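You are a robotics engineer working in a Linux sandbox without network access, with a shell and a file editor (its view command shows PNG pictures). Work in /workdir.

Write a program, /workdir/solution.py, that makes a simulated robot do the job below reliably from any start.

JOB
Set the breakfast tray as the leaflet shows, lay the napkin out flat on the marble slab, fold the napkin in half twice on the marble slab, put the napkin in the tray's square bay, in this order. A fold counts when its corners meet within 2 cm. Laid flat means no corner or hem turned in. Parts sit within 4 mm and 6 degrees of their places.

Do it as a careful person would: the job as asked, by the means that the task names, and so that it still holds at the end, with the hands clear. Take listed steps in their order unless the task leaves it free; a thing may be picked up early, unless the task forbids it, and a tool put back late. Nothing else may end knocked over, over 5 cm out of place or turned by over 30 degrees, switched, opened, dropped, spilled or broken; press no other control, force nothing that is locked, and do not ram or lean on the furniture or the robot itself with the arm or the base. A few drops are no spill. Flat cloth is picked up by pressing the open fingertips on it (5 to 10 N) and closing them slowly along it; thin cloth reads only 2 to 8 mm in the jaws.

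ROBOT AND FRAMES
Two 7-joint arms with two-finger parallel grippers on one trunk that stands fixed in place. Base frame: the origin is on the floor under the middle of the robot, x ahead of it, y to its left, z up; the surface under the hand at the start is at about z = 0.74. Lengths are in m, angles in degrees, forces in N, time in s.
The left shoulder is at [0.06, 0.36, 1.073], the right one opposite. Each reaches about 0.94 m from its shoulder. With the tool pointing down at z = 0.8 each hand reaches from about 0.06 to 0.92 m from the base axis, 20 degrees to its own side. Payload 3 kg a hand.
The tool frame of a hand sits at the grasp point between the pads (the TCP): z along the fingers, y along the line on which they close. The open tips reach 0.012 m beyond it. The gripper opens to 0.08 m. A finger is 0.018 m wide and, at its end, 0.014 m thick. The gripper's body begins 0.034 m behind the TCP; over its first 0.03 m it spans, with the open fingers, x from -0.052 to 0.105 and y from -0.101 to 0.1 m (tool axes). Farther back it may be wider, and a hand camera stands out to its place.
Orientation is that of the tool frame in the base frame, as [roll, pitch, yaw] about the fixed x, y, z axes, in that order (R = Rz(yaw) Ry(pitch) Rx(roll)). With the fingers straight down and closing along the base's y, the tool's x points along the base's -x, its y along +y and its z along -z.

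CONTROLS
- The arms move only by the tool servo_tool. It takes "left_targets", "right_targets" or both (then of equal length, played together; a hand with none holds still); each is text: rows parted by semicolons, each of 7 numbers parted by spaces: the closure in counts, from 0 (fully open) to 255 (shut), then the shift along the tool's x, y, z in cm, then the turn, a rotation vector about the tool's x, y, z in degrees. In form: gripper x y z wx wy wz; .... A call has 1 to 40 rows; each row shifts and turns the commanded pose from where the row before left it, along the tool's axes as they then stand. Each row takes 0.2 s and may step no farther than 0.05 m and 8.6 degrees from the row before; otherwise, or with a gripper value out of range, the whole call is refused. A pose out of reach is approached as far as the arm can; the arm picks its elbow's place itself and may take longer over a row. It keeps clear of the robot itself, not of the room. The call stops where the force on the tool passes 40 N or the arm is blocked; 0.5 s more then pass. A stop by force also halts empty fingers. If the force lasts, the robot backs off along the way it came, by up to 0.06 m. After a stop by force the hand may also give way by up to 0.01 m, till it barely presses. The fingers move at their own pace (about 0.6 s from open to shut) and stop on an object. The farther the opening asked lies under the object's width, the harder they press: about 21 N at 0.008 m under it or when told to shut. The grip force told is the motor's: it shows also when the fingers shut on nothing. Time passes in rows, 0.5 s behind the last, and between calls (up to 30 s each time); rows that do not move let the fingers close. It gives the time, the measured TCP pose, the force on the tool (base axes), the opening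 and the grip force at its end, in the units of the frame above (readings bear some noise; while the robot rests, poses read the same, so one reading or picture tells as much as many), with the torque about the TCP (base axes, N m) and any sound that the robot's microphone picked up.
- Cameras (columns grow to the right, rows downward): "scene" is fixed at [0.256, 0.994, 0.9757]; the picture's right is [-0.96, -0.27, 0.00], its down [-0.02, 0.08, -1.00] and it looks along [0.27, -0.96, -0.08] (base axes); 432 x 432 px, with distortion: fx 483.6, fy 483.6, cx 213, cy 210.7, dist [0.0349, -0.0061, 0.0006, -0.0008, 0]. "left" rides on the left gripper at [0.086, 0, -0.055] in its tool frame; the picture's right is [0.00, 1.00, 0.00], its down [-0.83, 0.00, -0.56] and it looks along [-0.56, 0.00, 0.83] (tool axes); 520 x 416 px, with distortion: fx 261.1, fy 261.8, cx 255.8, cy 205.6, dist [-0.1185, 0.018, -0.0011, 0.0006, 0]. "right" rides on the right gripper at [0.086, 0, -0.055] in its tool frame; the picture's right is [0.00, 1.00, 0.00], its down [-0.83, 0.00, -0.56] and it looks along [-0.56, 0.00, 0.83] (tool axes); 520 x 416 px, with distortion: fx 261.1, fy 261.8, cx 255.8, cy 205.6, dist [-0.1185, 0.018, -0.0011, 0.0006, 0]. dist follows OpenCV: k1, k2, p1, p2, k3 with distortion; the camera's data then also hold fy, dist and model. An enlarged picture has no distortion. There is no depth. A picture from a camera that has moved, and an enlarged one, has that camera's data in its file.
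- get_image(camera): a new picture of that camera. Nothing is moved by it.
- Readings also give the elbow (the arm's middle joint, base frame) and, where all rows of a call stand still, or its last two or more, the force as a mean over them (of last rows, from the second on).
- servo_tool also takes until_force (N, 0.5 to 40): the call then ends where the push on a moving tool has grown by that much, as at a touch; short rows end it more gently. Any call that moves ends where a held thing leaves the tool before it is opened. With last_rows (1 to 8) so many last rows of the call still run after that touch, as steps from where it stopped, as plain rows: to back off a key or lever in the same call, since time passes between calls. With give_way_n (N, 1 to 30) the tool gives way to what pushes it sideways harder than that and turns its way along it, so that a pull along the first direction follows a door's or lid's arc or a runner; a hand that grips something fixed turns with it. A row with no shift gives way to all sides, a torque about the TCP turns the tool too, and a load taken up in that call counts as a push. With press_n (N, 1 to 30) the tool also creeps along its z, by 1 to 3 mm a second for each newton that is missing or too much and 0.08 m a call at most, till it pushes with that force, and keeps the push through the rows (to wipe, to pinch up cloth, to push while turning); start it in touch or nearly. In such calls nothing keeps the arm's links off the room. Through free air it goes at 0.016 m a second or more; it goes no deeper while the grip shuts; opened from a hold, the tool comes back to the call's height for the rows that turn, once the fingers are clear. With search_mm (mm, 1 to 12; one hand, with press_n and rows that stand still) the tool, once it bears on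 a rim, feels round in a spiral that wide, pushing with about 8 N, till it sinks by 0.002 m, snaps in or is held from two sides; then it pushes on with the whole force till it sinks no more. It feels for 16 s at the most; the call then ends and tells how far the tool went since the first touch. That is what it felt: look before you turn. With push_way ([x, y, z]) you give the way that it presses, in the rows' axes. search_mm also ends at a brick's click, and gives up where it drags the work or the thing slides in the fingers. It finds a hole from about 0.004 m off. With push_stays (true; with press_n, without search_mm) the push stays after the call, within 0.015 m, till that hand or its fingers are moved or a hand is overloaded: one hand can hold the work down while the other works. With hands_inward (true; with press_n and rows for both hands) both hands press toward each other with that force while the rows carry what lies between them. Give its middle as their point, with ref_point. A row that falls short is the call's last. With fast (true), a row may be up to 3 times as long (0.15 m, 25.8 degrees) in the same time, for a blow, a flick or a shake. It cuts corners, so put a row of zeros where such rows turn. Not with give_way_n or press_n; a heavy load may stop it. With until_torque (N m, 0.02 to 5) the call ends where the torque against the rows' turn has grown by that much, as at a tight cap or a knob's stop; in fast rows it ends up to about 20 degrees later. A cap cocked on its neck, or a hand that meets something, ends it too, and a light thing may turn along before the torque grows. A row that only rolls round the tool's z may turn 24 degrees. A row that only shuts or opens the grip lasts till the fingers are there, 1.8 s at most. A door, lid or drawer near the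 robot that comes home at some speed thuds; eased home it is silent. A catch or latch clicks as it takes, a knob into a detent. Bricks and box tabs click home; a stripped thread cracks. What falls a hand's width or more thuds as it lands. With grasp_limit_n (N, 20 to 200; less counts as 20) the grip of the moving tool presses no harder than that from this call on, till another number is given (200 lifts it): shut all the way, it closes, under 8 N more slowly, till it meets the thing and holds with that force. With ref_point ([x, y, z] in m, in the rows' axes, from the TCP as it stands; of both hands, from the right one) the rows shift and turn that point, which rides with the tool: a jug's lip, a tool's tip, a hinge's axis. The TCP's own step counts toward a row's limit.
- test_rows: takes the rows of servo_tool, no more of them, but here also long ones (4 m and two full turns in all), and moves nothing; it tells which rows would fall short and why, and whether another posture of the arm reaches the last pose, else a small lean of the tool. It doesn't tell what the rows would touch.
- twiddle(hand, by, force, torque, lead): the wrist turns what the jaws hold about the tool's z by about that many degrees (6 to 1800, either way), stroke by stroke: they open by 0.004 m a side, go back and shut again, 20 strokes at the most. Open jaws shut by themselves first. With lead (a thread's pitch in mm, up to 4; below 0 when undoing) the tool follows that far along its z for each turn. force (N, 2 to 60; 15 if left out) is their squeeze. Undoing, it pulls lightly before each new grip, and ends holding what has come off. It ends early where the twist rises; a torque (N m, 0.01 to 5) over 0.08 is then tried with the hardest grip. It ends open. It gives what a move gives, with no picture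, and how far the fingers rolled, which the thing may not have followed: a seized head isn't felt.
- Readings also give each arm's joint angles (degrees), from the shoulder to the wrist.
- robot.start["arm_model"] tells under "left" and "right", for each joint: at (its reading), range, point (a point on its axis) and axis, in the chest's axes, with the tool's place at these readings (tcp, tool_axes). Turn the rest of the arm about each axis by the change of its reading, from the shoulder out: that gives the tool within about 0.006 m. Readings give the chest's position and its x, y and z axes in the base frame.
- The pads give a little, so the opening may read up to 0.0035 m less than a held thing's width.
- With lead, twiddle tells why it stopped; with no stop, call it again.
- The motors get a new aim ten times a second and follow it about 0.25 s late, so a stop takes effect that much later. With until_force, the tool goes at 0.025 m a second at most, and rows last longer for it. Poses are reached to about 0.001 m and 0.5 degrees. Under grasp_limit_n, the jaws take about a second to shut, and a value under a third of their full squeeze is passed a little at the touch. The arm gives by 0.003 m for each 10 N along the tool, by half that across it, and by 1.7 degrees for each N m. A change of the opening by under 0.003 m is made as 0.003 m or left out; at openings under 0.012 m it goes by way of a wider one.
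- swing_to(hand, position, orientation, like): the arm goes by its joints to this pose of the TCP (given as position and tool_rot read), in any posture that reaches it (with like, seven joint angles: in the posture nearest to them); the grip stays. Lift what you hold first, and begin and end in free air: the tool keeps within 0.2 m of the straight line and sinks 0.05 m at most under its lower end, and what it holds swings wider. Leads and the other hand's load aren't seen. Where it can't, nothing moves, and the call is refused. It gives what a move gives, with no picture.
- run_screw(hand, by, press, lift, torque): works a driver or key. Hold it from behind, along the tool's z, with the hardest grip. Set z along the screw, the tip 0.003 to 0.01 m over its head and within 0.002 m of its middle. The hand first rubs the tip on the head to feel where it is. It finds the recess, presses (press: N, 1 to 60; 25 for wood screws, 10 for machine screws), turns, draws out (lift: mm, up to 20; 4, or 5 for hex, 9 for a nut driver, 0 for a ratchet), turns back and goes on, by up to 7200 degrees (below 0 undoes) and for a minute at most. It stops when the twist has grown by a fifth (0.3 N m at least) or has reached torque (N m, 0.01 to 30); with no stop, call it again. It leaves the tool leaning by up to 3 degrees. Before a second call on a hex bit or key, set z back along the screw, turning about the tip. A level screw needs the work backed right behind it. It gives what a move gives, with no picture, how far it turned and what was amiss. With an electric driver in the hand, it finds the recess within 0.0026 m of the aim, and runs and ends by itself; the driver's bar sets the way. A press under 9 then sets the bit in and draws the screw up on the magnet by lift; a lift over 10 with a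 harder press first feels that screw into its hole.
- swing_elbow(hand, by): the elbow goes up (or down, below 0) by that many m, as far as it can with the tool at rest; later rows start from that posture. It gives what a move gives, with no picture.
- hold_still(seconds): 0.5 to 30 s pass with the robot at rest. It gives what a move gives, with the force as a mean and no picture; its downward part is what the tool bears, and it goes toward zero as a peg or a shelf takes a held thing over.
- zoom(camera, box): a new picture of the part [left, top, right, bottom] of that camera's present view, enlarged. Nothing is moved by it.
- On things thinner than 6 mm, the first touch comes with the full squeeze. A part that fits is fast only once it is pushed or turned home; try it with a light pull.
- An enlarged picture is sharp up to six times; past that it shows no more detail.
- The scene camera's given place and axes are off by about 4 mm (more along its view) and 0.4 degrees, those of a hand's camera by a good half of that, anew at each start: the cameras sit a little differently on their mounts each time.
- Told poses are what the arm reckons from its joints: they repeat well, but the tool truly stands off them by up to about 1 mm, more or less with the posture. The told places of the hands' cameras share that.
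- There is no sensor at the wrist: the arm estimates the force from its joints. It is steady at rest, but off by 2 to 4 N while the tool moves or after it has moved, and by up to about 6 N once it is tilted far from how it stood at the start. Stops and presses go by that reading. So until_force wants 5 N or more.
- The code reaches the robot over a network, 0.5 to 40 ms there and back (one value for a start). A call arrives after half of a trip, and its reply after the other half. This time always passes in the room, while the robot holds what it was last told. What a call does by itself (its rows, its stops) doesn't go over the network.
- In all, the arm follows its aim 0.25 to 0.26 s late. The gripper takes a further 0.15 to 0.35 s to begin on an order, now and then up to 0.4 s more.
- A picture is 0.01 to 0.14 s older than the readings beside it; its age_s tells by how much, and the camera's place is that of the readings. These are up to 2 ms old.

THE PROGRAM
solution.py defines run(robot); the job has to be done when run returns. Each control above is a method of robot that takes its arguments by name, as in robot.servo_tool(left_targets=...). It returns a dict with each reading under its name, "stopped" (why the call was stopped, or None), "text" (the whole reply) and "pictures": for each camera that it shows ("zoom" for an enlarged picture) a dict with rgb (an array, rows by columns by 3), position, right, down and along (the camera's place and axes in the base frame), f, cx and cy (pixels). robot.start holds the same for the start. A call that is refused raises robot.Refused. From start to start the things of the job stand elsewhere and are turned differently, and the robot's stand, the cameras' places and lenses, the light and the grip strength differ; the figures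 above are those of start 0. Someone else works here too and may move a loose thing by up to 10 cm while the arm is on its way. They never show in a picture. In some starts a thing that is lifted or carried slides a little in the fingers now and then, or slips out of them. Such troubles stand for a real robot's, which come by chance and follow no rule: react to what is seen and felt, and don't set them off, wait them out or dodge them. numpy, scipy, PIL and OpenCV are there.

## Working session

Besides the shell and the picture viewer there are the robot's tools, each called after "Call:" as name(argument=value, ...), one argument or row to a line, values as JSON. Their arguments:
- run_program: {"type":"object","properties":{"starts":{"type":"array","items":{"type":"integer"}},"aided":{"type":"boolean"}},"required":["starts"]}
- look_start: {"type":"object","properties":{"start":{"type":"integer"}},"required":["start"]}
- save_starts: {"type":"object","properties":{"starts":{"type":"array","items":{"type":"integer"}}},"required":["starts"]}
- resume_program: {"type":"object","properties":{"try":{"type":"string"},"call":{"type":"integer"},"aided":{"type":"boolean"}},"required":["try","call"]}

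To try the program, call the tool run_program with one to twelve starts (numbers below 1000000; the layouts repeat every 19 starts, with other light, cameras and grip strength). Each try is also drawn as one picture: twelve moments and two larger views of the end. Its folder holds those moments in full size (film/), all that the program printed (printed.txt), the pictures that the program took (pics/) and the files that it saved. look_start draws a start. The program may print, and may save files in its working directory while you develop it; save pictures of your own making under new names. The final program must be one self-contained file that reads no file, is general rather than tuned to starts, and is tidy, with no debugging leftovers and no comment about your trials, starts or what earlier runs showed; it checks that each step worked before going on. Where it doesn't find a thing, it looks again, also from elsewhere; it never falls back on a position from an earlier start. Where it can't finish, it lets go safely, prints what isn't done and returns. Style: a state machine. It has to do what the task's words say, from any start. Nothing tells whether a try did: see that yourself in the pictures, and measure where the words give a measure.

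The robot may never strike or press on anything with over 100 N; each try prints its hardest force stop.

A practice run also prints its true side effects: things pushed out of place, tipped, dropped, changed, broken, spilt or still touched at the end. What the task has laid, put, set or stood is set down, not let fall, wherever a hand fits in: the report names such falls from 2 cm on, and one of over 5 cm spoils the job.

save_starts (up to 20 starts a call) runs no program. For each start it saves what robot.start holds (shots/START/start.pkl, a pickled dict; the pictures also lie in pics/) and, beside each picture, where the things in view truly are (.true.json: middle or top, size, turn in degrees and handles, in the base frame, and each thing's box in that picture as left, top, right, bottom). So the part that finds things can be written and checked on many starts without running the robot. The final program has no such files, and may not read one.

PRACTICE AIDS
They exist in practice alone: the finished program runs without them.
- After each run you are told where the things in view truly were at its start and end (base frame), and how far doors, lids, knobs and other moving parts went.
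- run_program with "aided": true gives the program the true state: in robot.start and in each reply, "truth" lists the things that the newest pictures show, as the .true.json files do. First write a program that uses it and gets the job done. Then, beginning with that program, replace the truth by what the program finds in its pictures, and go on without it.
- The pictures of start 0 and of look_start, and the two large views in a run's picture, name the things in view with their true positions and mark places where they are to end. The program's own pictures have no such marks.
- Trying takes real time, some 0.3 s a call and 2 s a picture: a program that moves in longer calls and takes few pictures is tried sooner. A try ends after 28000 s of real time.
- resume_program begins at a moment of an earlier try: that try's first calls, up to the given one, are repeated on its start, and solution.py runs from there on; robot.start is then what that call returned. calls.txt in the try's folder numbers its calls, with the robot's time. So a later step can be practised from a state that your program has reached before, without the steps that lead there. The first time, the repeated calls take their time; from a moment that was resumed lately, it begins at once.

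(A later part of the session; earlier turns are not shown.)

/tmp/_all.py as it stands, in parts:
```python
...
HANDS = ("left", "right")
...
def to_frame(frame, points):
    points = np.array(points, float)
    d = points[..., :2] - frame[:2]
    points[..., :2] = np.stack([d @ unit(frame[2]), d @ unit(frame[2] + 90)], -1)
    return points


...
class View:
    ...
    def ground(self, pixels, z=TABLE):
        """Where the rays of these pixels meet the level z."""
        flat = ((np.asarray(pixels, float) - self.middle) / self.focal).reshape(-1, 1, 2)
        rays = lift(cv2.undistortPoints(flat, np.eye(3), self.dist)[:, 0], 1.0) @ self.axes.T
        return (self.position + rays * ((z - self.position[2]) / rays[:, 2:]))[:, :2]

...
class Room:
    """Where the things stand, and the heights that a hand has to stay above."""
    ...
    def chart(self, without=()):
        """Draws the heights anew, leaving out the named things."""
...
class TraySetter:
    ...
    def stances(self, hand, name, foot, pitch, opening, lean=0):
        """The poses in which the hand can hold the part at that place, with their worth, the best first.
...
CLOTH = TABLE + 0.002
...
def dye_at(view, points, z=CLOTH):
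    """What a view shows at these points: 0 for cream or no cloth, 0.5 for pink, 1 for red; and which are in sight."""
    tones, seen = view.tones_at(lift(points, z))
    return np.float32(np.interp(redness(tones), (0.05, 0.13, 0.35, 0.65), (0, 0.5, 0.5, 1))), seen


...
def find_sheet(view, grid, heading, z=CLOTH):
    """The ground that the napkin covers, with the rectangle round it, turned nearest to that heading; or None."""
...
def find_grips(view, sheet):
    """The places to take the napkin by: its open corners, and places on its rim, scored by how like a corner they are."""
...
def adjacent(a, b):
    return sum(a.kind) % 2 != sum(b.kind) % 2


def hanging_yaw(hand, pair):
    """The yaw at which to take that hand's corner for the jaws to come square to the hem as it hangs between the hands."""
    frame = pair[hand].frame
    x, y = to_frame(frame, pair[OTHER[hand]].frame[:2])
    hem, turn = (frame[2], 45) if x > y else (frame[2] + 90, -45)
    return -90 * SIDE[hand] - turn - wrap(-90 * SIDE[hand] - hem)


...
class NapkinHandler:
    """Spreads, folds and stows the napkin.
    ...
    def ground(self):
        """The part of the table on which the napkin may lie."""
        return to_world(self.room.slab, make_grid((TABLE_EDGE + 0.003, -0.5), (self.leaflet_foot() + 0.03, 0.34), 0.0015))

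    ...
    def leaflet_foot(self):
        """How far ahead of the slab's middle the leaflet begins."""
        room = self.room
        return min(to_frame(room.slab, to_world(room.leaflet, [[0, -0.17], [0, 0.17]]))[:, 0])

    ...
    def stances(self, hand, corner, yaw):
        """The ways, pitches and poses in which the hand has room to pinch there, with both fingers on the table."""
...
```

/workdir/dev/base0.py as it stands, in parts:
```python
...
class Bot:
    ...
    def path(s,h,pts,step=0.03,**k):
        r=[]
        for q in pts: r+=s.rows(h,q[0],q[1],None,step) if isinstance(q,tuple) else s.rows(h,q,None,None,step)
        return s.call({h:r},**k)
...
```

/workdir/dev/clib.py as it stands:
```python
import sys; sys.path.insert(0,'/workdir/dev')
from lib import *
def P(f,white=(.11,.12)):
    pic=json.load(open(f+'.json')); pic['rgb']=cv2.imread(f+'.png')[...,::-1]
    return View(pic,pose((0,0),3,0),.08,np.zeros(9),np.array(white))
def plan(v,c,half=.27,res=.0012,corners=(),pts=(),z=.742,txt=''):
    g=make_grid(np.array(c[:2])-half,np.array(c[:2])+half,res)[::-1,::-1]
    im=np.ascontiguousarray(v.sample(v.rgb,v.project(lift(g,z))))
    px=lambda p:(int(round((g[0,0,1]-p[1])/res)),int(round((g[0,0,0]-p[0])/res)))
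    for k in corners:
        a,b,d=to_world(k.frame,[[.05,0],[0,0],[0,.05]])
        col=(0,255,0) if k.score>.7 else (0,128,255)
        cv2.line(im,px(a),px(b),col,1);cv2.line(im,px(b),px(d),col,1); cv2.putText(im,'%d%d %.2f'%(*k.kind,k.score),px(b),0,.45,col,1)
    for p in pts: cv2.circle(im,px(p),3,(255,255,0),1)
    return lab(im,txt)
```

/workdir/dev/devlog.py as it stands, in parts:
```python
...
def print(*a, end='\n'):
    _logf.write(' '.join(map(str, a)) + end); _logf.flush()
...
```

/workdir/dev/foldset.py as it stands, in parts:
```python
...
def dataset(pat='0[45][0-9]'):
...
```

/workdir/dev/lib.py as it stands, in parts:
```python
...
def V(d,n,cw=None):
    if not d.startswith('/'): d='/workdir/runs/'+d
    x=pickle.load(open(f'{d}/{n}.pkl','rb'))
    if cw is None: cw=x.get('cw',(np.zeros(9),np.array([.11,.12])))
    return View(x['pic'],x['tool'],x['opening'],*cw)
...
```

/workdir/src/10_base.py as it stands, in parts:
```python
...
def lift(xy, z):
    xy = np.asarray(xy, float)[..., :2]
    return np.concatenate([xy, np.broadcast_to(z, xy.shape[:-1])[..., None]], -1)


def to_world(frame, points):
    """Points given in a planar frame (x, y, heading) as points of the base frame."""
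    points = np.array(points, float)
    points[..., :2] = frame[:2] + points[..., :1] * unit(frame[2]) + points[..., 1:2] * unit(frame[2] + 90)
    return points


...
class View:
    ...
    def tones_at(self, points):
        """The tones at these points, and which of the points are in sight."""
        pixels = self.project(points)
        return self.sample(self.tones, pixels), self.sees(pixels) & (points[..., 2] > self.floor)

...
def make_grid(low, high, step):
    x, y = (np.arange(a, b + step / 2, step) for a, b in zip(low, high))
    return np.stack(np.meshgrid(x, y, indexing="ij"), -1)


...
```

View /workdir/view/a.png

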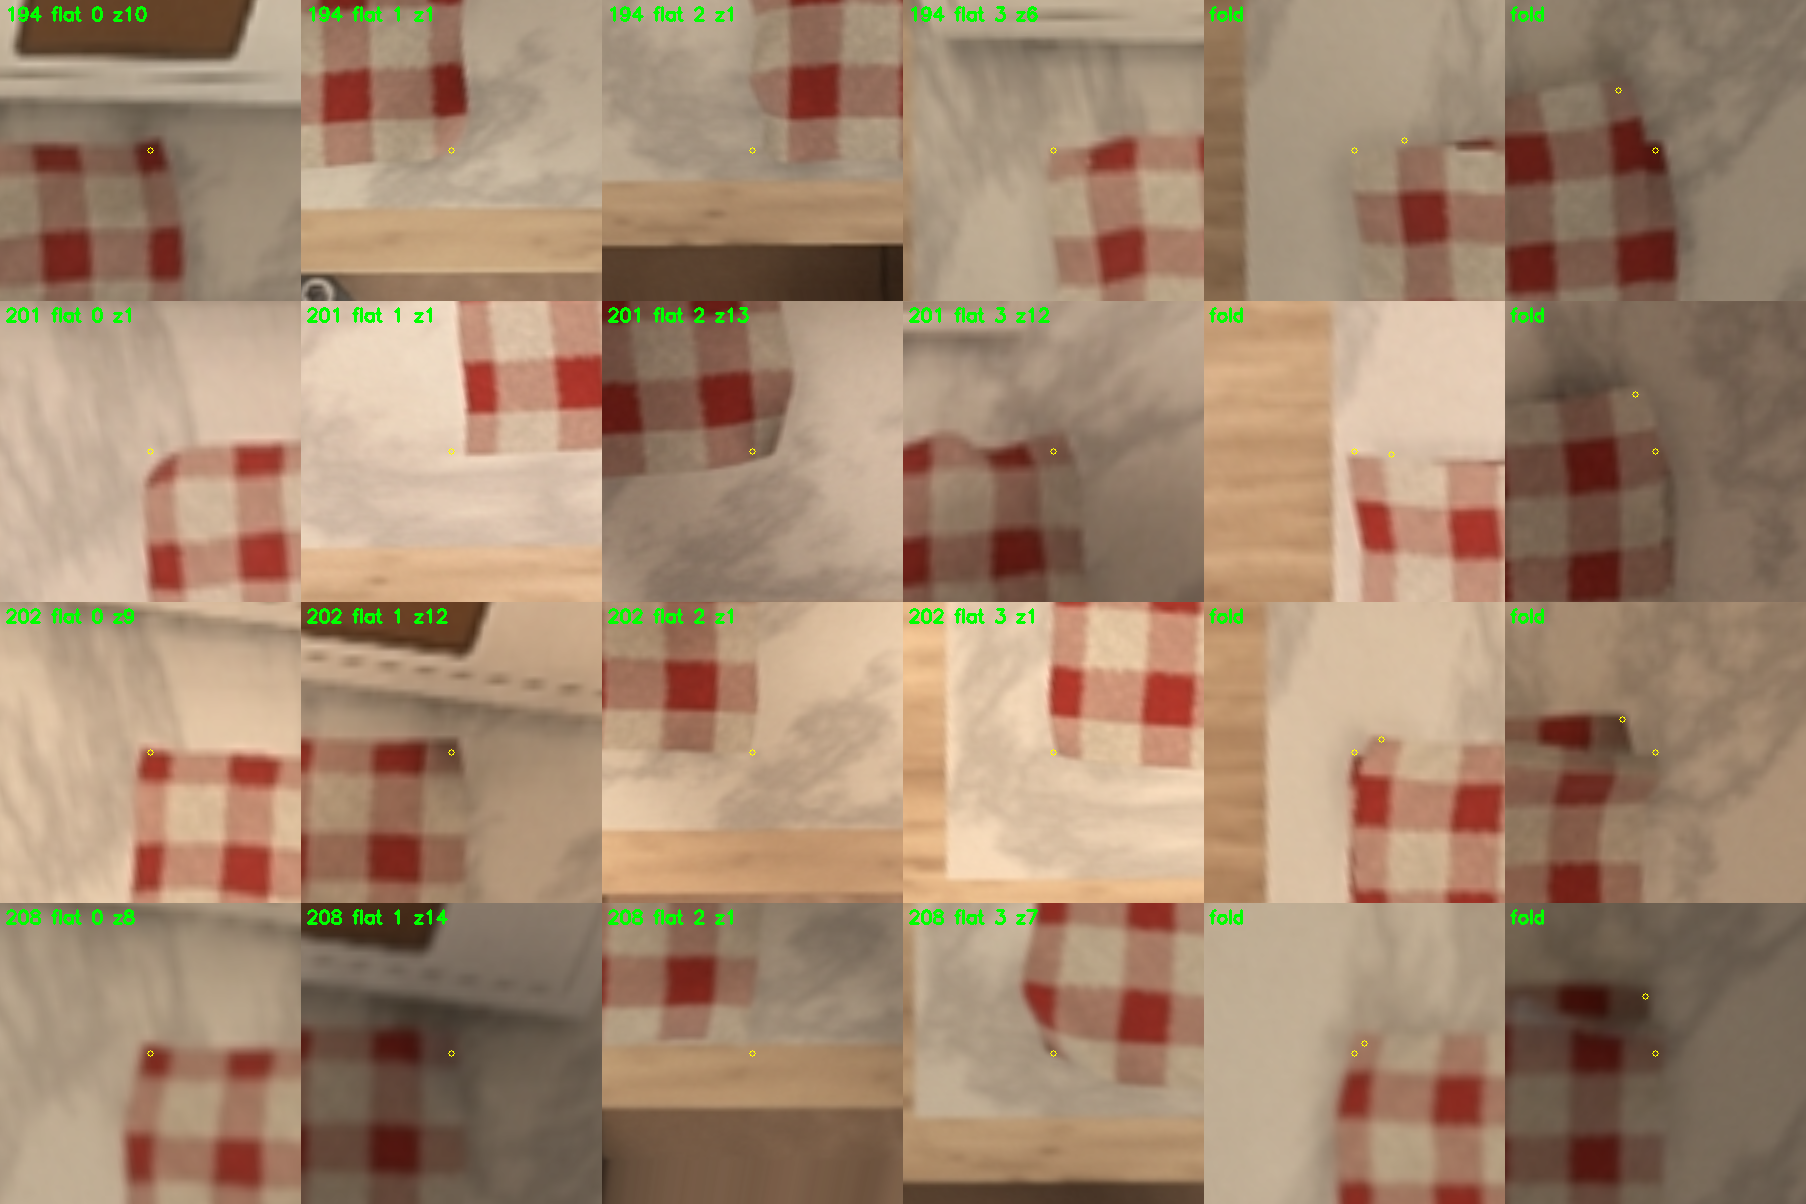

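```bash
cd /workdir && cat > dev/f1.py <<'E'
import sys,glob,re,numpy as np
def arr(l): return np.array(eval(re.search(r'\[\[.*\]\]',l)[0]))
nums=lambda s:[float(x) for x in re.findall(r'-?\d+\.?\d*(?:e-?\d+)?',s)]
fold=sys.argv[1]
f=lambda v:'(%s)'%' '.join('%3.0f'%(x*1000) for x in v)
for d in sorted(x for a in sys.argv[2:] for x in glob.glob('/workdir/runs/%s_*'%a)):
    try: L=open(d+'/log.txt').read().split('\n')
    except OSError: continue
    for i,l in enumerate(L):
        if l.startswith('== FOLD '):
            blk=[]
            for x in L[i+1:]:
                if x.startswith('=='): break
                blk.append(x)
            g=lambda p:[x for x in blk if x.startswith(p)]
            if not g('NAP FOLD'+fold) or '[[' not in g('NAP FOLD'+fold)[0]: continue
            K=arr(g('NAP k1')[0]); E=arr(g('NAP end')[-1]); F=arr(g('NAP FOLD')[0])
            top=np.argsort(-K[:,2])[:2]; bot=np.argsort(-K[:,2])[2:]
            top=top[np.argsort(-K[top,1])]; bot=bot[np.argsort(-K[bot,1])]
            vs=[nums(x.split('(')[1]) for x in blk if re.match(r'  v\d+ \d\d .*\(',x)]
            car=[nums(x) for x in g('  carry')][-1]
            hands=[np.array(car[0:2]),np.array(car[5:7])]
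            out=[]
            for s in (0,1):
                t,b=top[s],bot[s]
                out.append('gap%s est%s z%2.0f drawn%s inhand%s rel%s'%(f((F[t]-F[b])[:2]),f(np.array(vs[s][:2])-K[b,:2]),(K[b,2]-.74)*1000,f((F[b]-K[b])[:2]),f(E[t,:2]-hands[s]),f((F[t]-E[t])[:2])))
            print(d[-12:].replace('_start',' '),' || '.join(out))
E
python3 dev/f1.py 1 054 056
```

```text
054 190 gap(  6  -9) est(  5   3) z 7 drawn(  1   0) inhand( -1   3) rel( 24  -7) || gap(  4   0) est( 12  -4) z15 drawn( 19  -7) inhand(  1  -1) rel( 37 -10)
054 191 gap(  5   1) est(  8  -3) z 7 drawn(  5   1) inhand(  0  12) rel( 26  -3) || gap(  0  -8) est( -1  -3) z 7 drawn(  2  -1) inhand(  0 -11) rel( 27   0)
054 192 gap( -1   4) est(  4   6) z11 drawn( 12   0) inhand(  1  13) rel( 30  -8) || gap(  5  -3) est(  1   1) z 1 drawn(  4   0) inhand(  0 -15) rel( 32   3)
054 193 gap(  3   1) est( 10  -1) z15 drawn(  6   5) inhand(  0   9) rel( 26   1) || gap( -1  -7) est(  9   0) z17 drawn( 16  -2) inhand( -1 -16) rel( 30   3)
054 194 gap(  0   5) est(  5  -1) z 6 drawn(  4   1) inhand(  0  13) rel( 25   1) || gap( -1  -2) est( 10  -4) z24 drawn( 19  -4) inhand( -1 -14) rel( 28   5)
054 199 gap( -3   3) est(  3   3) z12 drawn(  1   3) inhand(  0  14) rel( 17  -1) || gap( -6   3) est( -4  -1) z 2 drawn(  7  -1) inhand( -0 -14) rel( 31   4)
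054 200 gap(  6   2) est(  5   0) z 5 drawn(  7  -2) inhand(  0  12) rel( 34  -4) || gap( -2  -2) est(  2   3) z14 drawn( 16  -4) inhand( -0 -16) rel( 35  -1)
054 202 gap(-24  -4) est(  6  -2) z 9 drawn( 35   3) inhand(  0   9) rel( 28  -4) || gap(-18  -5) est(  9   3) z14 drawn( 28   0) inhand( -0 -16) rel( 24   3)
054 205 gap( 11  -7) est( 11  -3) z10 drawn(  0   1) inhand(  0  -0) rel( 24   1) || gap(  2  -4) est( 10  -2) z12 drawn( 13  -4) inhand( -0  -5) rel( 26  -3)
054 207 gap(  5 -10) est(  7  -1) z 2 drawn(  2   1) inhand(  1  -0) rel( 23  -3) || gap( -2  -5) est(  7  -1) z 8 drawn( 13  -2) inhand(  1 -10) rel( 28   1)
054 208 gap(  1  -2) est(  9   1) z10 drawn( -1   1) inhand(  1   6) rel( 17  -5) || gap(-26  -5) est( 12   4) z 7 drawn( 22  -3) inhand(  1 -19) rel(  6   7)
056 190 gap(  1   9) est(  5  -1) z 5 drawn(  3  -1) inhand( -0  15) rel( 22  -6) || gap(-10  -2) est( -3   5) z 7 drawn( 11  -4) inhand(  0 -10) rel( 29  -3)
056 194 gap(  4   1) est(  6  -4) z 6 drawn(  7   0) inhand(  1  16) rel( 27  -4) || gap( -6  -9) est( 10  -7) z14 drawn( 20  -3) inhand( -1 -10) rel( 29  -3)
056 194 gap( -3  15) est(  3   0) z 6 drawn( 11   0) inhand( -0  19) rel( 27   0) || gap( 18  11) est( 15   2) z12 drawn(  3  -5) inhand(  0  -2) rel( 28   5)
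056 195 gap(  3  -2) est(  9  -2) z11 drawn(  8  -2) inhand( -0   5) rel( 27  -6) || gap( -4  -2) est(  3   3) z 2 drawn( 13  -6) inhand( -2 -13) rel( 32  -1)
056 196 gap( -3   9) est(  2   5) z13 drawn(  8   3) inhand( -1  14) rel( 29  -2) || gap(  3   0) est(  1  -3) z10 drawn(  0  -2) inhand(  0  -1) rel( 30  -3)
056 196 gap(  2   5) est(  4   2) z 6 drawn(  8   1) inhand( -0  13) rel( 30 -10) || gap(  9   4) est(  4   3) z10 drawn(  1  -3) inhand( -0   7) rel( 30  -7)
056 197 gap(  7  -2) est(  6  -6) z11 drawn(  2   2) inhand( -1  11) rel( 27   0) || gap( -2  -1) est(  1   5) z 5 drawn( 10  -3) inhand(  0 -16) rel( 31   3)
056 198 gap(  0   8) est(  5   6) z12 drawn(  5   2) inhand(  0  10) rel( 26   0) || gap(  0   2) est( -3  -2) z10 drawn(  2  -1) inhand(  0  -4) rel( 30  -3)
056 201 gap(  1  11) est(  7   2) z 1 drawn( 11   4) inhand(  0  13) rel( 27   1) || gap( 17   6) est( 12   1) z12 drawn(  1   0) inhand( -0  -2) rel( 31   5)
056 201 gap( -3   7) est(  8  -1) z 4 drawn( 13  -1) inhand(  0  19) rel( 27   0) || gap(  5   5) est(  4  -2) z 1 drawn(  9  -1) inhand(  1 -11) rel( 30   5)
056 202 gap(  4  -8) est(  8  -2) z 9 drawn(  9   1) inhand( -0   4) rel( 27  -7) || gap(-10 -10) est(  7   1) z12 drawn( 20  -2) inhand( -1 -16) rel( 29  -2)
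056 204 gap(  3   3) est(  6  -1) z12 drawn( 12   0) inhand( -1  15) rel( 33  -7) || gap(  7   1) est(  0   5) z 4 drawn(  4  -2) inhand( -0 -12) rel( 32   0)
056 206 gap(  7  -1) est(  7  -2) z 6 drawn(  2   1) inhand( -0  10) rel( 27   0) || gap(  6   1) est(  1   4) z 6 drawn(  3  -1) inhand(  0 -14) rel( 28   4)
056 208 gap(  3  -3) est(  9   1) z 8 drawn( 13   2) inhand(  0   1) rel( 25   0) || gap(-17  -3) est( 16   5) z14 drawn( 20  -4) inhand(  0 -15) rel(  8   4)
```

```bash
cd /workdir && cat src/40_room.py; cat dev/lib.py; grep -n "def redness" -A6 src/*.py; grep -n "def tones_at" -B12 -A10 src/10_base.py
```

```text
# ---------------------------------------------------------------- the room and the way through it

def box_skin(x, y, z, gap=0.011):
    ticks = [np.linspace(*side, int(abs(side[1] - side[0]) / gap) + 2) for side in (x, y, z)]
    points = np.stack(np.meshgrid(*ticks, indexing="ij"), -1)
    inner = np.zeros(points.shape[:3], bool)
    inner[1:-1, 1:-1, 1:-1] = True
    return points[~inner]


PALM = np.concatenate([box_skin((-0.027, 0.027), (-0.102, 0.102), (-0.065, -0.034), 0.008),
                       box_skin((-0.033, 0.033), (-0.102, 0.102), (-0.11, -0.065)),
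                       box_skin((-0.053, -0.027), (-0.018, 0.018), (-0.085, -0.046), 0.008),
                       box_skin((0.075, 0.112), (-0.015, 0.015), (-0.09, -0.05), 0.008),
                       box_skin((0.03, 0.075), (-0.006, 0.006), (-0.1, -0.068)),
                       box_skin((-0.055, 0.055), (-0.095, 0.095), (-0.16, -0.11), 0.02),
                       box_skin((-0.06, 0.06), (-0.06, 0.06), (-0.28, -0.16), 0.02)])


def hand_points(opening):
    """The skin of a hand in its tool frame."""
    finger = np.concatenate([box_skin((-0.009, 0.009), (0, 0.015), (-0.01, TIP), 0.008),
                             box_skin((-0.011, 0.011), (0, 0.022), (-0.023, -0.01), 0.008),
                             box_skin((-0.012, 0.012), (0, 0.028), (-0.034, -0.023), 0.008)]) + [0, opening / 2, 0]
    return np.concatenate([PALM, finger, finger * [1, -1, 1]])


def arm_strain(hand, p):
    """Zero where the arm is at ease in this pose; it grows as the arm is stretched or folded, to 1 at its limit."""
    stretch = norm(p[:3] - 0.21 * axes(p)[:, 2] - lift(SHOULDER[hand], 1.073))
    folded = norm(p[:2] - 0.3 * axes(p)[:2, 2] - SHOULDER[hand])
    return max((stretch - 0.72) / 0.08, (0.38 - folded) / 0.13, 0.0)


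class Room:
    """Where the things stand, and the heights that a hand has to stay above."""

    CELL = 0.0025
    LOW, HIGH = np.array([0.1, -0.9]), np.array([1.15, 0.9])
    MARGINS = (0.003, 0.006, 0.01, 0.015, 0.022)
    WALL = 0.393

    def __init__(self):
        self.slab = self.tray = self.leaflet = None
        self.parts = {}
        self.napkin, self.napkin_height = np.zeros((0, 2)), 0.055
        self.busy_hand = np.zeros((0, 3))
        self.grid = make_grid(self.LOW, self.HIGH, self.CELL)
        self.relief = {}

    def on_slab(self, x=0.0, y=0.0):
        return to_world(self.slab, [x, y])

    def cells(self, points):
        index = np.round((points[..., :2] - self.LOW) / self.CELL).astype(int)
        return tuple(np.clip(index[..., i], 0, self.grid.shape[i] - 1) for i in (0, 1))

    def under_leaflet(self, points, margin=0.0):
        x, y = np.moveaxis(to_frame(self.leaflet, points[..., :2]), -1, 0)
        return (x > -margin) & (x < LEAFLET_DEPTH + margin) & (np.abs(y) < LEAFLET_WIDTH / 2 + margin)

    def chart(self, without=()):
        """Draws the heights anew, leaving out the named things."""
        top = np.full(self.grid.shape[:2], TABLE, np.float32)

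        def raise_to(where, z):
            np.maximum(top, np.where(where, z, 0), out=top)

        x, y = np.moveaxis(to_frame(self.slab, self.grid), -1, 0)
        beside = (y > 0.475) | (y < -0.49)
        raise_to(beside & (x > -0.2), TABLE + 0.075)
        raise_to(beside & (x > 0.1), np.minimum(TABLE + (x - 0.1) * 1.88, 1.01))
        x, y = np.moveaxis(to_frame(self.leaflet, self.grid), -1, 0)
        raise_to(self.under_leaflet(self.grid), TABLE + np.minimum(x / LEAFLET_RISE[0], LEAFLET_FACE) * LEAFLET_RISE[2])
        x, y = np.abs(np.moveaxis(to_frame(self.tray, self.grid), -1, 0))
        on_tray = (x < TRAY[0] / 2) & (y < TRAY[1] / 2)
        in_bay = np.abs(to_frame(self.tray, self.grid) - BAY).max(-1) < BAY_SIDE / 2
        raise_to(on_tray, np.where(in_bay, TRAY_FLOOR, DECK))
        raise_to(on_tray & (x > TRAY[0] / 2 - 0.01) & (y < 0.042), 0.773)
        if "napkin" not in without:
            cloth = np.zeros(top.shape, np.uint8)
            cloth[self.cells(self.napkin)] = 1
            raise_to(cv2.dilate(cloth, np.ones((3, 3))) > 0, TABLE + self.napkin_height)
        hand = np.zeros_like(top)
        np.maximum.at(hand, self.cells(self.busy_hand), self.busy_hand[:, 2])
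        raise_to(True, cv2.morphologyEx(hand, cv2.MORPH_CLOSE, np.ones((9, 9))))
        for name, (foot, axis) in self.parts.items():
            if name not in without:
                shape = SHAPES[name]
                along = np.linspace(0, shape.height, 12)
                for h, r in zip(along, shape.radius_at(along)):
                    centre = foot + axis * h
                    patch = tuple(slice(max(i - 13, 0), i + 14) for i in self.cells(centre))
                    disc = norm(self.grid[patch] - centre[:2]) < r + 0.001
                    top[patch] = np.maximum(top[patch], disc * (centre[2] + r * norm(axis[:2])))
        for margin in self.MARGINS:
            size = 2 * round(margin / self.CELL) + 1
            self.relief[margin] = cv2.dilate(top, cv2.getStructuringElement(cv2.MORPH_ELLIPSE, (size, size)))

    def headroom(self, p, skin, margin):
        """How far a hand's skin at this pose is above whatever lies within that margin of it."""
        points = p[:3] + skin @ axes(p).T
        return np.min(points[:, 2] - self.relief[margin][self.cells(points)])

    def off_wall(self, p, skin):
        return self.slab[0] + self.WALL - p[0] - np.max(skin @ axes(p)[0])

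    def clearance(self, p, skin):
        """The widest of the margins that the hand keeps at this pose."""
        return next((m for m in self.MARGINS[::-1]
                     if self.off_wall(p, skin) > m and self.headroom(p, skin, m) > min(m, 0.004)), 0.0)

    def routes(self, start, goal, skin, floor):
        """Ways from one pose to another that skim over everything, the lowest and shortest first."""
        middle = (start + goal) / 2
        vias = [[]] + [[np.append(self.on_slab(x, y), middle[2:])] for x in (-0.17, -0.08, 0.0, 0.08)
                       for y in to_frame(self.slab, middle[:2])[1] + np.array([-0.1, 0.0, 0.1])]
        vias += [[np.append(middle[:2], start[2:])], [np.append(middle[:2], goal[2:])]]
        found = []
        for via in vias:
            track = [start]
            for a, b in zip([start, *via], [*via, goal]):
                n = int(max(norm((b - a)[:2]) / 0.023, norm((b - a)[3:]) / 7)) + 1
                track += list(np.linspace(a, b, n + 1)[1:])
            track = np.array(track)
            gaps = [self.off_wall(p, skin) for p in track]
            if min(gaps) < min(0.015, gaps[0], gaps[-1]) - 0.001:
                continue
            need = np.array([p[2] - self.headroom(p, skin, 0.022) + 0.011 for p in track])
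            need = ndimage.maximum_filter1d(np.maximum(need, floor), 3)
            run = np.append(0, np.cumsum(norm(np.diff(track[:, :2], axis=0)) + 1e-4))
            need[[0, -1]] = np.maximum(need[[0, -1]], [start[2], goal[2]])
            track[:, 2] = np.max(need - 0.8 * np.abs(run - run[:, None]), 1)
            if floor > TABLE + 0.11:
                track[:, 2] = np.maximum(track[:, 2], np.linspace(start[2], goal[2], len(track)))
            cost = np.sum(track[:, 2] - floor + 0.012)
            found.append((cost, [track[0], *track, track[-1], goal] if track[0, 2] > start[2] + 0.004 else [*track[1:], goal]))
        return [path for _, path in sorted(found, key=lambda item: item[0])]


class Cell:
    """The arms in the room: moves that keep clear of things, and looks at them."""

    CRUISE = TABLE + 0.13

    def __init__(self, robot):
        self.arms, self.room = Arms(robot), Room()

    @staticmethod
    def parking(hand):
        return pose((0.42, 0.56 * SIDE[hand]), 1.07, 0)

    def travel(self, hand, goal, skin=None, floor=CRUISE):
        """Takes a hand to the goal over everything charted. False where the arm has no way there."""
        arms = self.arms
        if not wrist_allows(hand, goal):
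            return False
        if skin is None:
            skin = hand_points(max(arms.opening(hand), OPEN * (1 - arms.closure[hand] / 255)))
        for path in self.room.routes(arms.aim[hand], goal, skin, floor)[:4]:
            stride, highest = max(3, len(path) // 10), np.argmax([p[2] for p in path])
            if arms.reaches({hand: path[highest % stride:-1:stride] + [goal]}):
                stopped = arms.move(hand, *path, step=0.03, settle=2)
                if stopped:
                    raise Trouble(f"the {hand} hand was stopped on its way ({stopped})")
                arms.raise_elbow(hand)
                return True
        return False

    def park(self, hand):
        """Takes the hand out of the way and the arm to its usual posture."""
        arms, goal = self.arms, self.parking(hand)
        if norm((arms.aim[hand] - goal)[:3]) > 0.02:
            self.room.chart()
            if not self.travel(hand, goal):
                x, y, z, yaw = arms.aim[hand][:4]
                arms.move(hand, at_height(arms.aim[hand], max(z, TABLE + 0.1)), pose((max(x, 0.4), y), 1.05, yaw))
                arms.swing(hand, goal)
            elif arms.twist(hand) > 30:
                arms.swing(hand, goal)

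    @contextlib.contextmanager
    def keeping_off(self, hand):
        """Charts that hand for as long as the other one works beside it."""
        p = self.arms.aim[hand]
        self.room.busy_hand = p[:3] + hand_points(0) @ axes(p).T
        self.room.chart()
        try:
            yield
        finally:
            self.room.busy_hand = np.zeros((0, 3))
            self.room.chart()

    def view(self, hand, target, distance, yaw, slant):
        """A picture of the target from about that direction, or None where the arm cannot get there."""
        self.park(OTHER[hand])
        self.arms.set_opening(hand, OPEN)
        for nearer, flatter, turn in ((1, 0, 0), (1, 12, 0), (0.85, 20, 0), (0.85, 12, 25), (0.85, 12, -25)):
            p = viewpoint(target, distance * nearer, yaw + turn, slant + flatter)
            if self.room.clearance(p, hand_points(OPEN)) > 0.02 and self.travel(hand, p):
                return self.arms.look(hand)
        return None

    def views(self, hand, *spots):
        """Pictures of slab places, each given as x, y, distance, yaw and slant."""
        views = [self.view(hand, self.room.on_slab(x, y), *way) for x, y, *way in spots]
        return [view for view in views if view]
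import sys,pickle,glob,os,json,time
import numpy as np, cv2
sys.path.insert(0,'/workdir/dev')
from mont import mont
np.set_printoptions(precision=4, suppress=True, linewidth=200)
def source(upto='9'):
    g={}
    src='\n\n'.join(open(f).read() for f in sorted(glob.glob('/workdir/src/*.py')) if os.path.basename(f)<upto+'~')
    open('/tmp/_all.py','w').write(src)
    exec(compile(src,'/tmp/_all.py','exec'),g)
    return g
G=source()
globals().update({k:v for k,v in G.items() if not k.startswith('__')})
def V(d,n,cw=None):
    if not d.startswith('/'): d='/workdir/runs/'+d
    x=pickle.load(open(f'{d}/{n}.pkl','rb'))
    if cw is None: cw=x.get('cw',(np.zeros(9),np.array([.11,.12])))
    return View(x['pic'],x['tool'],x['opening'],*cw)
NM={'blue coffee beaker':'beaker','small honey pot':'honey pot','yellow egg cup':'egg cup','boiled egg':'egg','salt shaker':'salt shaker','pepper shaker':'pepper shaker','green butter pot':'butter pot','wooden egg rest':'egg rest'}
def up(im): return np.ascontiguousarray(im[::-1,::-1])
def lab(im,t):
    im=np.ascontiguousarray(im); cv2.putText(im,str(t),(5,20),0,.6,(0,255,0),2); return im
src/20_calib.py:3:def redness(tones):
src/20_calib.py-4-    """High on the napkin's red and pink checks, about zero on marble, wood and paper."""
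src/20_calib.py-5-    return tones[..., 0] - tones[..., 1]
src/20_calib.py-6-
src/20_calib.py-7-
src/20_calib.py-8-def marble_tint(views, grid):
src/20_calib.py-9-    """The colour cast of a camera, from its views of the slab."""
189-            self._hide(view.free, points)
190-        return view
191-
192-    def sample(self, image, pixels, border=cv2.BORDER_REPLICATE):
193-        flat = np.asarray(pixels, np.float32).reshape(-1, 2)
194-        padded = np.pad(flat, ((0, -len(flat) % 512), (0, 0))).reshape(-1, 512, 2)
195-        values = cv2.remap(image, padded, None, cv2.INTER_LINEAR, borderMode=border)
196-        return values.reshape(-1, *image.shape[2:])[:len(flat)].reshape(*pixels.shape[:-1], *image.shape[2:])
197-
198-    def sees(self, pixels):
199-        return self.sample(self.free, pixels, cv2.BORDER_CONSTANT) > 0
200-
201:    def tones_at(self, points):
202-        """The tones at these points, and which of the points are in sight."""
203-        pixels = self.project(points)
204-        return self.sample(self.tones, pixels), self.sees(pixels) & (points[..., 2] > self.floor)
205-
206-    def contrast(self, points, normals, reach, sharp=False):
207-        """How plainly an edge shows across each point, from 0 to 1, and which of the points are in sight.
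208-
209-        With sharp, what goes on changing outside the edge, as in soft shade or in print, does not count.
210-        """
211-        weights = np.float32([2.5, 2.0, 1.0])
```

```bash
cd /workdir && sed -n 150,191p src/10_base.py; grep -n "def wrist_allows" -A14 src/10_base.py; cat > /tmp/a.py <<'E'
import sys; sys.path.insert(0,'/workdir/dev')
from foldset import *
for r in dataset():
    if r['tag']=='STOW2':
        v=V(r['d'],r['v']); c=to_world(r['S'],r['sheet'][:2])
        g=make_grid(np.array(c[:2])-.125,np.array(c[:2])+.125,.0015)
        t,seen=v.tones_at(lift(g,CLOTH)); s,_=dye_at(v,g)
        m=r['T'][:,:2].mean(0)
        red=s>.9; inner=cv2.dilate(np.uint8(red),np.ones((23,23)))>0
        pink=(s>.25)&~red
        out=pink&~inner
        print(r['d'][-12:],'red',np.percentile(t[red][:,2],[1,50]).round(2),'pink',np.percentile(t[pink&inner][:,2],[1,50]).round(2),'out',out.sum(),np.percentile(t[out][:,2],[10,50,90]).round(2) if out.any() else '', t[out].mean(0).round(2) if out.any() else '')
E
python3 /tmp/a.py | uniq -w12
```

```text
    def project(self, points):
        d = np.float32((np.asarray(points) - self.position) @ self.axes)
        depth = np.maximum(d[..., 2], 1e-3)
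        x, y = np.clip(d[..., 0] / depth, -2, 2), np.clip(d[..., 1] / depth, -2, 2)
        k1, k2, p1, p2, _ = self.dist.tolist()
        r2 = x * x + y * y
        k = 1 + k1 * r2 + k2 * r2 * r2
        bent = [x * k + 2 * p1 * x * y + p2 * (r2 + 2 * x * x), y * k + p1 * (r2 + 2 * y * y) + 2 * p2 * x * y]
        return np.stack(bent, -1) * self.focal + self.middle

    def ground(self, pixels, z=TABLE):
        """Where the rays of these pixels meet the level z."""
        flat = ((np.asarray(pixels, float) - self.middle) / self.focal).reshape(-1, 1, 2)
        rays = lift(cv2.undistortPoints(flat, np.eye(3), self.dist)[:, 0], 1.0) @ self.axes.T
        return (self.position + rays * ((z - self.position[2]) / rays[:, 2:]))[:, :2]

    def _unhidden(self):
        """The pixels that the hand's own fingers and body leave free."""
        free = np.ones(self.rgb.shape[:2], np.uint8)
        gap = self.opening / 2
        blocks = [box_points((-0.03, 0.022), (y, y + 0.04), (-0.04, -0.032)) for y in np.arange(-0.1, 0.09, 0.04)]
        for s in (-1, 1):
            pad = box_points((-0.011, 0.011), (s * (gap - 0.002), s * (gap + 0.016)), (-0.009, 0.014))
            root = box_points((-0.012, 0.012), (s * (gap + 0.004), s * (gap + 0.028)), (-0.04, -0.026))
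            blocks += [pad, np.vstack([pad[::2], root])]
        for block in blocks:
            self._hide(free, self.tool[:3] + block @ axes(self.tool).T)
        free[[0, -1]] = free[:, [0, -1]] = 0
        return free

    def _hide(self, free, points):
        cv2.fillConvexPoly(free, cv2.convexHull(np.round(self.project(points)).astype(np.int32)), 0)

    def behind(self, bodies, floor=0.0):
        """The same view without what lies under the floor, or what these bodies, each given by its points, cover."""
        view = copy.copy(self)
        view.free, view.floor = self.free.copy(), floor
        for points in bodies:
            self._hide(view.free, points)
        return view

113:def wrist_allows(hand, p):
114-    low, high = WRIST_RANGE[hand]
115-    return low <= p[3] - bearing(p[:2] - SHOULDER[hand]) <= high
116-
117-
118-# ---------------------------------------------------------------- pictures
119-
120-def box_points(x, y, z):
121-    return np.array([[a, b, c] for a in x for b in y for c in z])
122-
123-
124-class View:
125-    """A picture of a hand camera with its place, corrected by that camera's calibration.
126-
127-    Its tones are the logs of red over green and of green over blue, both zero on marble, and of the brightness.
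s/049_start1 red [3.92 4.03] pink [4.11 4.68] out 53 [3.56 4.43 4.72] [0.34 0.12 4.35]
/049_start15 red [3.67 3.9 ] pink [3.63 4.46] out 243 [2.86 4.16 4.44] [0.33 0.14 4.  ]
053_start191 red [3.96 4.4 ] pink [4.4  4.97] out 366 [3.58 4.67 4.97] [0.29 0.15 4.46]
053_start192 red [3.78 4.07] pink [4.02 4.68] out 322 [4.33 4.62 4.72] [0.21 0.05 4.53]
053_start193 red [3.43 3.75] pink [3.75 4.36] out 170 [3.11 3.96 4.36] [0.28 0.14 3.86]
053_start194 red [3.87 4.3 ] pink [4.06 4.88] out 41 [4.31 4.51 4.72] [0.42 0.13 4.51]
053_start195 red [3.68 4.15] pink [3.99 4.72] out 36 [4.27 4.39 4.69] [0.34 0.14 4.46]
053_start196 red [3.53 4.23] pink [2.81 4.77] out 28 [2.73 2.83 2.93] [0.55 0.4  2.83]
053_start197 red [3.63 3.97] pink [3.91 4.59] out 2 [2.8  2.84 2.88] [0.51 0.41 2.84]
053_start198 red [3.45 3.87] pink [2.9 4.5] out 14 [2.81 2.86 2.92] [0.43 0.32 2.86]
053_start200 red [3.72 4.29] pink [3.  4.9] out 142 [2.92 3.13 3.55] [0.47 0.31 3.23]
053_start201 red [3.29 4.05] pink [3.82 4.6 ] out 71 [2.63 2.79 3.01] [0.45 0.29 2.82]
053_start205 red [3.93 4.35] pink [4.27 4.92] out 180 [3.44 4.7  4.84] [0.26 0.1  4.37]
054_start190 red [3.68 4.12] pink [4.11 4.72] out 181 [4.21 4.47 4.65] [0.27 0.1  4.45]
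054_start191 red [3.93 4.37] pink [4.3  4.98] out 61 [4.66 4.88 4.93] [0.22 0.1  4.84]
054_start193 red [3.4 3.8] pink [3.78 4.43] out 19 [4.43 4.52 4.54] [0.19 0.08 4.5 ]
054_start194 red [4.03 4.31] pink [4.25 4.91] out 0  
054_start199 red [3.83 4.12] pink [4.09 4.72] out 0  
054_start200 red [3.9  4.23] pink [4.21 4.85] out 82 [2.92 3.44 4.74] [0.38 0.25 3.81]
054_start202 red [3.71 4.33] pink [4.22 4.91] out 16 [4.71 4.77 4.86] [0.21 0.1  4.78]
054_start205 red [4.11 4.45] pink [4.49 5.04] out 136 [4.65 4.86 4.95] [0.22 0.1  4.83]
054_start207 red [3.53 3.95] pink [3.94 4.55] out 224 [3.86 4.33 4.5 ] [0.31 0.14 4.24]
054_start208 red [3.79 4.1 ] pink [4.15 4.69] out 178 [2.86 4.47 4.78] [0.22 0.1  4.31]
056_start195 red [3.81 4.2 ] pink [4.13 4.81] out 69 [4.54 4.6  4.72] [0.21 0.09 4.62]
056_start197 red [3.66 4.05] pink [4.04 4.67] out 0  
056_start198 red [3.48 3.91] pink [3.88 4.54] out 0  
056_start202 red [4.08 4.5 ] pink [4.52 5.12] out 383 [4.57 4.95 5.08] [0.28 0.1  4.89]
056_start204 red [3.51 4.06] pink [3.97 4.67] out 44 [4.14 4.34 4.63] [0.4  0.17 4.39]
056_start206 red [3.35 3.88] pink [3.76 4.49] out 521 [2.57 2.71 2.91] [0.42 0.21 2.82]
056_start208 red [3.67 4.01] pink [4.06 4.61] out 379 [2.74 4.33 4.59] [0.29 0.14 4.04]
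```

```bash
cd /workdir && cat > dev/offl.py <<'E'
import sys; sys.path.insert(0,'/workdir/dev')
from clib import *
import re, types
def handler(d):
    d=d if d.startswith('/') else '/workdir/runs/'+d
    L=open(d+'/log.txt').read().split('\n')
    l=[l for l in L if l.startswith('slab')][-1]
    a=[np.array([float(x) for x in s.split()]) for s in re.findall(r'\[(.*?)\]',l)]
    room=Room(); room.slab,room.tray,room.leaflet=a; room.chart()
    return NapkinHandler(types.SimpleNamespace(arms=None,room=room)),L
def load(n,d,v):
    n.view=V(d,v if '_' in v else v+'_survey'); n.sheet=find_sheet(n.view,n.ground(),0)
E
cat > /tmp/a.py <<'E'
import sys; sys.path.insert(0,'/workdir/dev')
from offl import *
for d,vs in (('056_start203','v05 v14 v19 v27 v32 v37'),('056_start195','v05 v10 v15 v21')):
    n,L=handler(d); print(d,n.room.slab,n.leaflet_foot())
    for v in vs.split():
        load(n,d,v)
        g=[g for g in find_grips(n.view,n.sheet) if g.kind]
        print(v,n.sheet.size,[(c.kind,round(float(c.score),2),np.round(to_frame(n.room.slab,c.frame[:2]),3)) for c in g])
        for l,r in itertools.permutations(g,2):
            if adjacent(l,r):
                pair=dict(left=l,right=r)
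                print('    ',l.kind,r.kind,np.round((l.frame-r.frame)[:2],3),[(h,round(hanging_yaw(h,pair)),[(w[2],p,round(q[3])) for w,p,q in n.stances(h,pair[h],hanging_yaw(h,pair))][:2]) for h in HANDS])
E
python3 /tmp/a.py 2>&1 | sed 's/array//g'; grep -n "WRIST_RANGE =" src/*.py
```

```text
056_start203 [ 0.5443 -0.0742  0.    ] 0.1724460100434242
v05 [0.3254 0.2923] [((0, 0), 0.97, ([-0.161,  0.195]))]
v14 [0.3264 0.3   ] [((0, 0), 0.97, ([0.164, 0.154])), ((0, 1), 0.93, ([-0.16 ,  0.174]))]
     (0, 0) (0, 1) [ 0.324 -0.02 ] [('left', -232, [(90, -15, -7)]), ('right', 42, [(45, 0, 42), (45, -15, 42)])]
     (0, 1) (0, 0) [-0.324  0.02 ] [('left', 42, [(45, 0, 42), (45, -15, 42)]), ('right', 128, [(90, -15, -7)])]
v19 [0.3257 0.301 ] [((0, 1), 0.97, ([-0.166, -0.128])), ((0, 0), 0.97, ([-0.171,  0.162])), ((1, 0), 0.94, ([0.154, 0.158]))]
     (0, 1) (0, 0) [ 0.005 -0.29 ] [('left', -223, [(45, 0, -223), (45, -15, -223)]), ('right', 225, [(45, 0, 225), (45, -15, 225)])]
     (0, 0) (0, 1) [-0.005  0.29 ] [('left', -135, [(45, 0, -135), (45, -15, -135)]), ('right', 137, [(45, 0, 137), (45, -15, 137)])]
     (0, 0) (1, 0) [-0.324  0.004] [('left', 45, [(45, 0, 45), (45, -15, 45)]), ('right', 134, [(90, 0, -1), (90, -15, -1)])]
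     (1, 0) (0, 0) [ 0.324 -0.004] [('left', -226, [(90, 0, -1), (90, -15, -1)]), ('right', 45, [(45, 0, 45), (45, -15, 45)])]
v27 [0.3271 0.3015] [((0, 1), 0.95, ([-0.168,  0.189])), ((0, 0), 0.94, ([0.154, 0.168]))]
     (0, 1) (0, 0) [-0.322  0.022] [('left', 40, [(45, 0, 40), (45, -15, 40)]), ('right', 132, [(90, 0, -3), (90, -15, -3)])]
     (0, 0) (0, 1) [ 0.322 -0.022] [('left', -228, [(90, 0, -3), (90, -15, -3)]), ('right', 40, [(45, 0, 40), (45, -15, 40)])]
v32 [0.3262 0.3003] [((0, 0), 0.96, ([-0.168,  0.199]))]
v37 [0.3254 0.3019] [((0, 1), 0.95, ([-0.16 ,  0.177])), ((0, 0), 0.91, ([0.163, 0.168]))]
     (0, 1) (0, 0) [-0.323  0.009] [('left', 43, [(45, 0, 43), (45, -15, 43)]), ('right', 131, [(90, -15, -4)])]
     (0, 0) (0, 1) [ 0.323 -0.009] [('left', -229, [(90, -15, -4)]), ('right', 43, [(45, 0, 43), (45, -15, 43)])]
056_start195 [ 0.6491 -0.0611  0.    ] 0.17046700224224987
v05 [0.3252 0.2947] [((0, 0), 0.96, ([-0.167,  0.218]))]
v10 [0.327 0.3  ] [((0, 1), 0.96, ([-0.173,  0.142])), ((0, 0), 0.93, ([0.152, 0.139]))]
     (0, 1) (0, 0) [-0.324  0.003] [('left', 44, [(45, 0, 44), (45, -15, 44)]), ('right', 132, [])]
     (0, 0) (0, 1) [ 0.324 -0.003] [('left', -228, [(90, 0, -3), (90, -15, -3)]), ('right', 44, [(45, 0, 44), (45, -15, 44)])]
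v15 [0.3249 0.2963] [((0, 0), 0.93, ([-0.157,  0.162])), ((0, 1), 0.92, ([-0.172, -0.126]))]
     (0, 0) (0, 1) [0.015 0.288] [('left', -137, [(45, 0, -137), (45, -15, -137)]), ('right', 133, [(45, 0, 133), (45, -15, 133)])]
     (0, 1) (0, 0) [-0.015 -0.288] [('left', 133, [(45, 0, -47), (45, -15, -47)]), ('right', 223, [(45, 0, 223), (45, -15, 223)])]
v21 [0.3273 0.301 ] [((0, 1), 0.94, ([-0.157,  0.168])), ((0, 0), 0.92, ([0.165, 0.142]))]
     (0, 1) (0, 0) [-0.322  0.026] [('left', 39, [(45, 0, 39), (45, -15, 39)]), ('right', 130, [])]
     (0, 0) (0, 1) [ 0.322 -0.026] [('left', -230, []), ('right', 39, [(45, 0, 39), (45, -15, 39)])]
src/10_base.py:19:WRIST_RANGE = {"left": (-195, 105), "right": (-105, 195)}
```

```bash
cd /workdir && python3 - <<'E'
s=open('dev/f1.py').read()
s=s.replace("out.append('gap%s est%s z%2.0f drawn%s inhand%s rel%s'%(f((F[t]-F[b])[:2]),f(np.array(vs[s][:2])-K[b,:2]),(K[b,2]-.74)*1000,f((F[b]-K[b])[:2]),f(E[t,:2]-hands[s]),f((F[t]-E[t])[:2])))",
"out.append('gap%s est%3.0f z%2.0f>%2.0f>%2.0f drawn%3.0f+%3.0f est2%3.0f ztop%2.0f>%2.0f rel%3.0f'%(f((F[t]-F[b])[:2]),(vs[s][0]-K[b,0])*1000,(K[b,2]-.74)*1000,(E[b,2]-.74)*1000,(F[b,2]-.74)*1000,(E[b,0]-K[b,0])*1000,(F[b,0]-E[b,0])*1000,(vs[s-2][0]-E[b,0])*1000,(E[t,2]-.74)*1000,(F[t,2]-.74)*1000,(F[t,0]-E[t,0])*1000))")
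open('dev/f1b.py','w').write(s)
E
python3 dev/f1b.py 1 054 056
```

```text
054 190 gap(  6  -9) est  5 z 7> 4> 6 drawn  1+  0 est2  4 ztop24> 9 rel 24 || gap(  4   0) est 12 z15>15> 9 drawn 12+  7 est2  0 ztop39>11 rel 37
054 191 gap(  5   1) est  8 z 7> 3> 2 drawn  6+ -1 est2  2 ztop26>10 rel 26 || gap(  0  -8) est -1 z 7> 7> 7 drawn  1+  1 est2 -2 ztop29> 9 rel 27
054 192 gap( -1   4) est  4 z11>15>12 drawn  6+  6 est2 -2 ztop27>14 rel 30 || gap(  5  -3) est  1 z 1> 1> 1 drawn  1+  3 est2  0 ztop28> 2 rel 32
054 193 gap(  3   1) est 10 z15>10>10 drawn  3+  3 est2  7 ztop29>11 rel 26 || gap( -1  -7) est  9 z17>16> 6 drawn  7+  9 est2  2 ztop29> 7 rel 30
054 194 gap(  0   5) est  5 z 6> 6> 1 drawn  1+  3 est2  4 ztop34>14 rel 25 || gap( -1  -2) est 10 z24>18>11 drawn 12+  7 est2 -2 ztop26>11 rel 28
054 199 gap( -3   3) est  3 z12>10> 9 drawn  0+  1 est2  3 ztop24> 8 rel 17 || gap( -6   3) est -4 z 2> 2> 1 drawn  7+  0 est2-11 ztop32> 4 rel 31
054 200 gap(  6   2) est  5 z 5> 6> 2 drawn  2+  5 est2  3 ztop31> 8 rel 34 || gap( -2  -2) est  2 z14> 9> 4 drawn  7+  9 est2 -5 ztop28> 5 rel 35
054 202 gap(-24  -4) est  6 z 9> 9> 9 drawn 31+  4 est2-25 ztop30> 9 rel 28 || gap(-18  -5) est  9 z14>13>11 drawn 26+  2 est2-17 ztop27> 9 rel 24
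054 205 gap( 11  -7) est 11 z10>10> 9 drawn  0+  0 est2 11 ztop29>11 rel 24 || gap(  2  -4) est 10 z12>12> 8 drawn 10+  3 est2  0 ztop33>11 rel 26
054 207 gap(  5 -10) est  7 z 2> 1> 1 drawn  0+  2 est2  7 ztop25>12 rel 23 || gap( -2  -5) est  7 z 8> 8> 6 drawn 10+  3 est2 -3 ztop30> 7 rel 28
054 208 gap(  1  -2) est  9 z10> 9> 7 drawn -2+  1 est2 11 ztop18>12 rel 17 || gap(-26  -5) est 12 z 7> 7> 6 drawn 21+  1 est2 -9 ztop 4>14 rel  6
056 190 gap(  1   9) est  5 z 5> 5> 1 drawn  1+  2 est2  4 ztop24> 8 rel 22 || gap(-10  -2) est -3 z 7> 4> 4 drawn  8+  3 est2 -3 ztop32> 7 rel 29
056 194 gap(  4   1) est  6 z 6> 5> 3 drawn  3+  4 est2  2 ztop30>14 rel 27 || gap( -6  -9) est 10 z14>15>13 drawn  2+ 18 est2  4 ztop33> 9 rel 29
056 194 gap( -3  15) est  3 z 6> 6> 5 drawn 10+  1 est2  0 ztop34> 9 rel 27 || gap( 18  11) est 15 z12> 9> 9 drawn  3+  0 est2 15 ztop30>12 rel 28
056 195 gap(  3  -2) est  9 z11> 6>10 drawn  6+  2 est2  5 ztop26>15 rel 27 || gap( -4  -2) est  3 z 2> 2> 3 drawn 10+  3 est2 -1 ztop30> 6 rel 32
056 196 gap( -3   9) est  2 z13>11> 8 drawn  5+  3 est2 -2 ztop28> 9 rel 29 || gap(  3   0) est  1 z10>10>10 drawn  0+  0 est2  5 ztop35>13 rel 30
056 196 gap(  2   5) est  4 z 6> 1> 1 drawn  8+  0 est2 -1 ztop25> 8 rel 30 || gap(  9   4) est  4 z10> 7> 6 drawn  1+  0 est2  3 ztop34> 3 rel 30
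056 197 gap(  7  -2) est  6 z11> 6> 4 drawn  3+ -1 est2 10 ztop28> 8 rel 27 || gap( -2  -1) est  1 z 5> 7> 1 drawn  9+  1 est2 -2 ztop31> 3 rel 31
056 198 gap(  0   8) est  5 z12>12> 9 drawn  2+  3 est2  7 ztop29>12 rel 26 || gap(  0   2) est -3 z10>10> 7 drawn  1+  1 est2 -4 ztop35> 7 rel 30
056 201 gap(  1  11) est  7 z 1> 2> 1 drawn  8+  3 est2  4 ztop28>12 rel 27 || gap( 17   6) est 12 z12>10> 9 drawn  2+ -1 est2 10 ztop35> 9 rel 31
056 201 gap( -3   7) est  8 z 4> 7> 5 drawn 10+  3 est2  6 ztop26> 8 rel 27 || gap(  5   5) est  4 z 1> 1> 1 drawn  3+  6 est2  1 ztop26> 7 rel 30
056 202 gap(  4  -8) est  8 z 9> 2> 8 drawn  8+  1 est2  4 ztop27>11 rel 27 || gap(-10 -10) est  7 z12>12>10 drawn 16+  4 est2  8 ztop17> 7 rel 29
056 204 gap(  3   3) est  6 z12>11> 7 drawn  7+  5 est2  2 ztop26> 9 rel 33 || gap(  7   1) est  0 z 4> 5> 3 drawn  1+  3 est2  0 ztop30> 5 rel 32
056 206 gap(  7  -1) est  7 z 6> 7> 2 drawn  0+  2 est2  5 ztop31>10 rel 27 || gap(  6   1) est  1 z 6> 1> 1 drawn  2+  1 est2 -3 ztop27> 2 rel 28
056 208 gap(  3  -3) est  9 z 8> 5> 6 drawn 10+  3 est2  3 ztop25>10 rel 25 || gap(-17  -3) est 16 z14>12>11 drawn 16+  4 est2  8 ztop 4>18 rel  8
```

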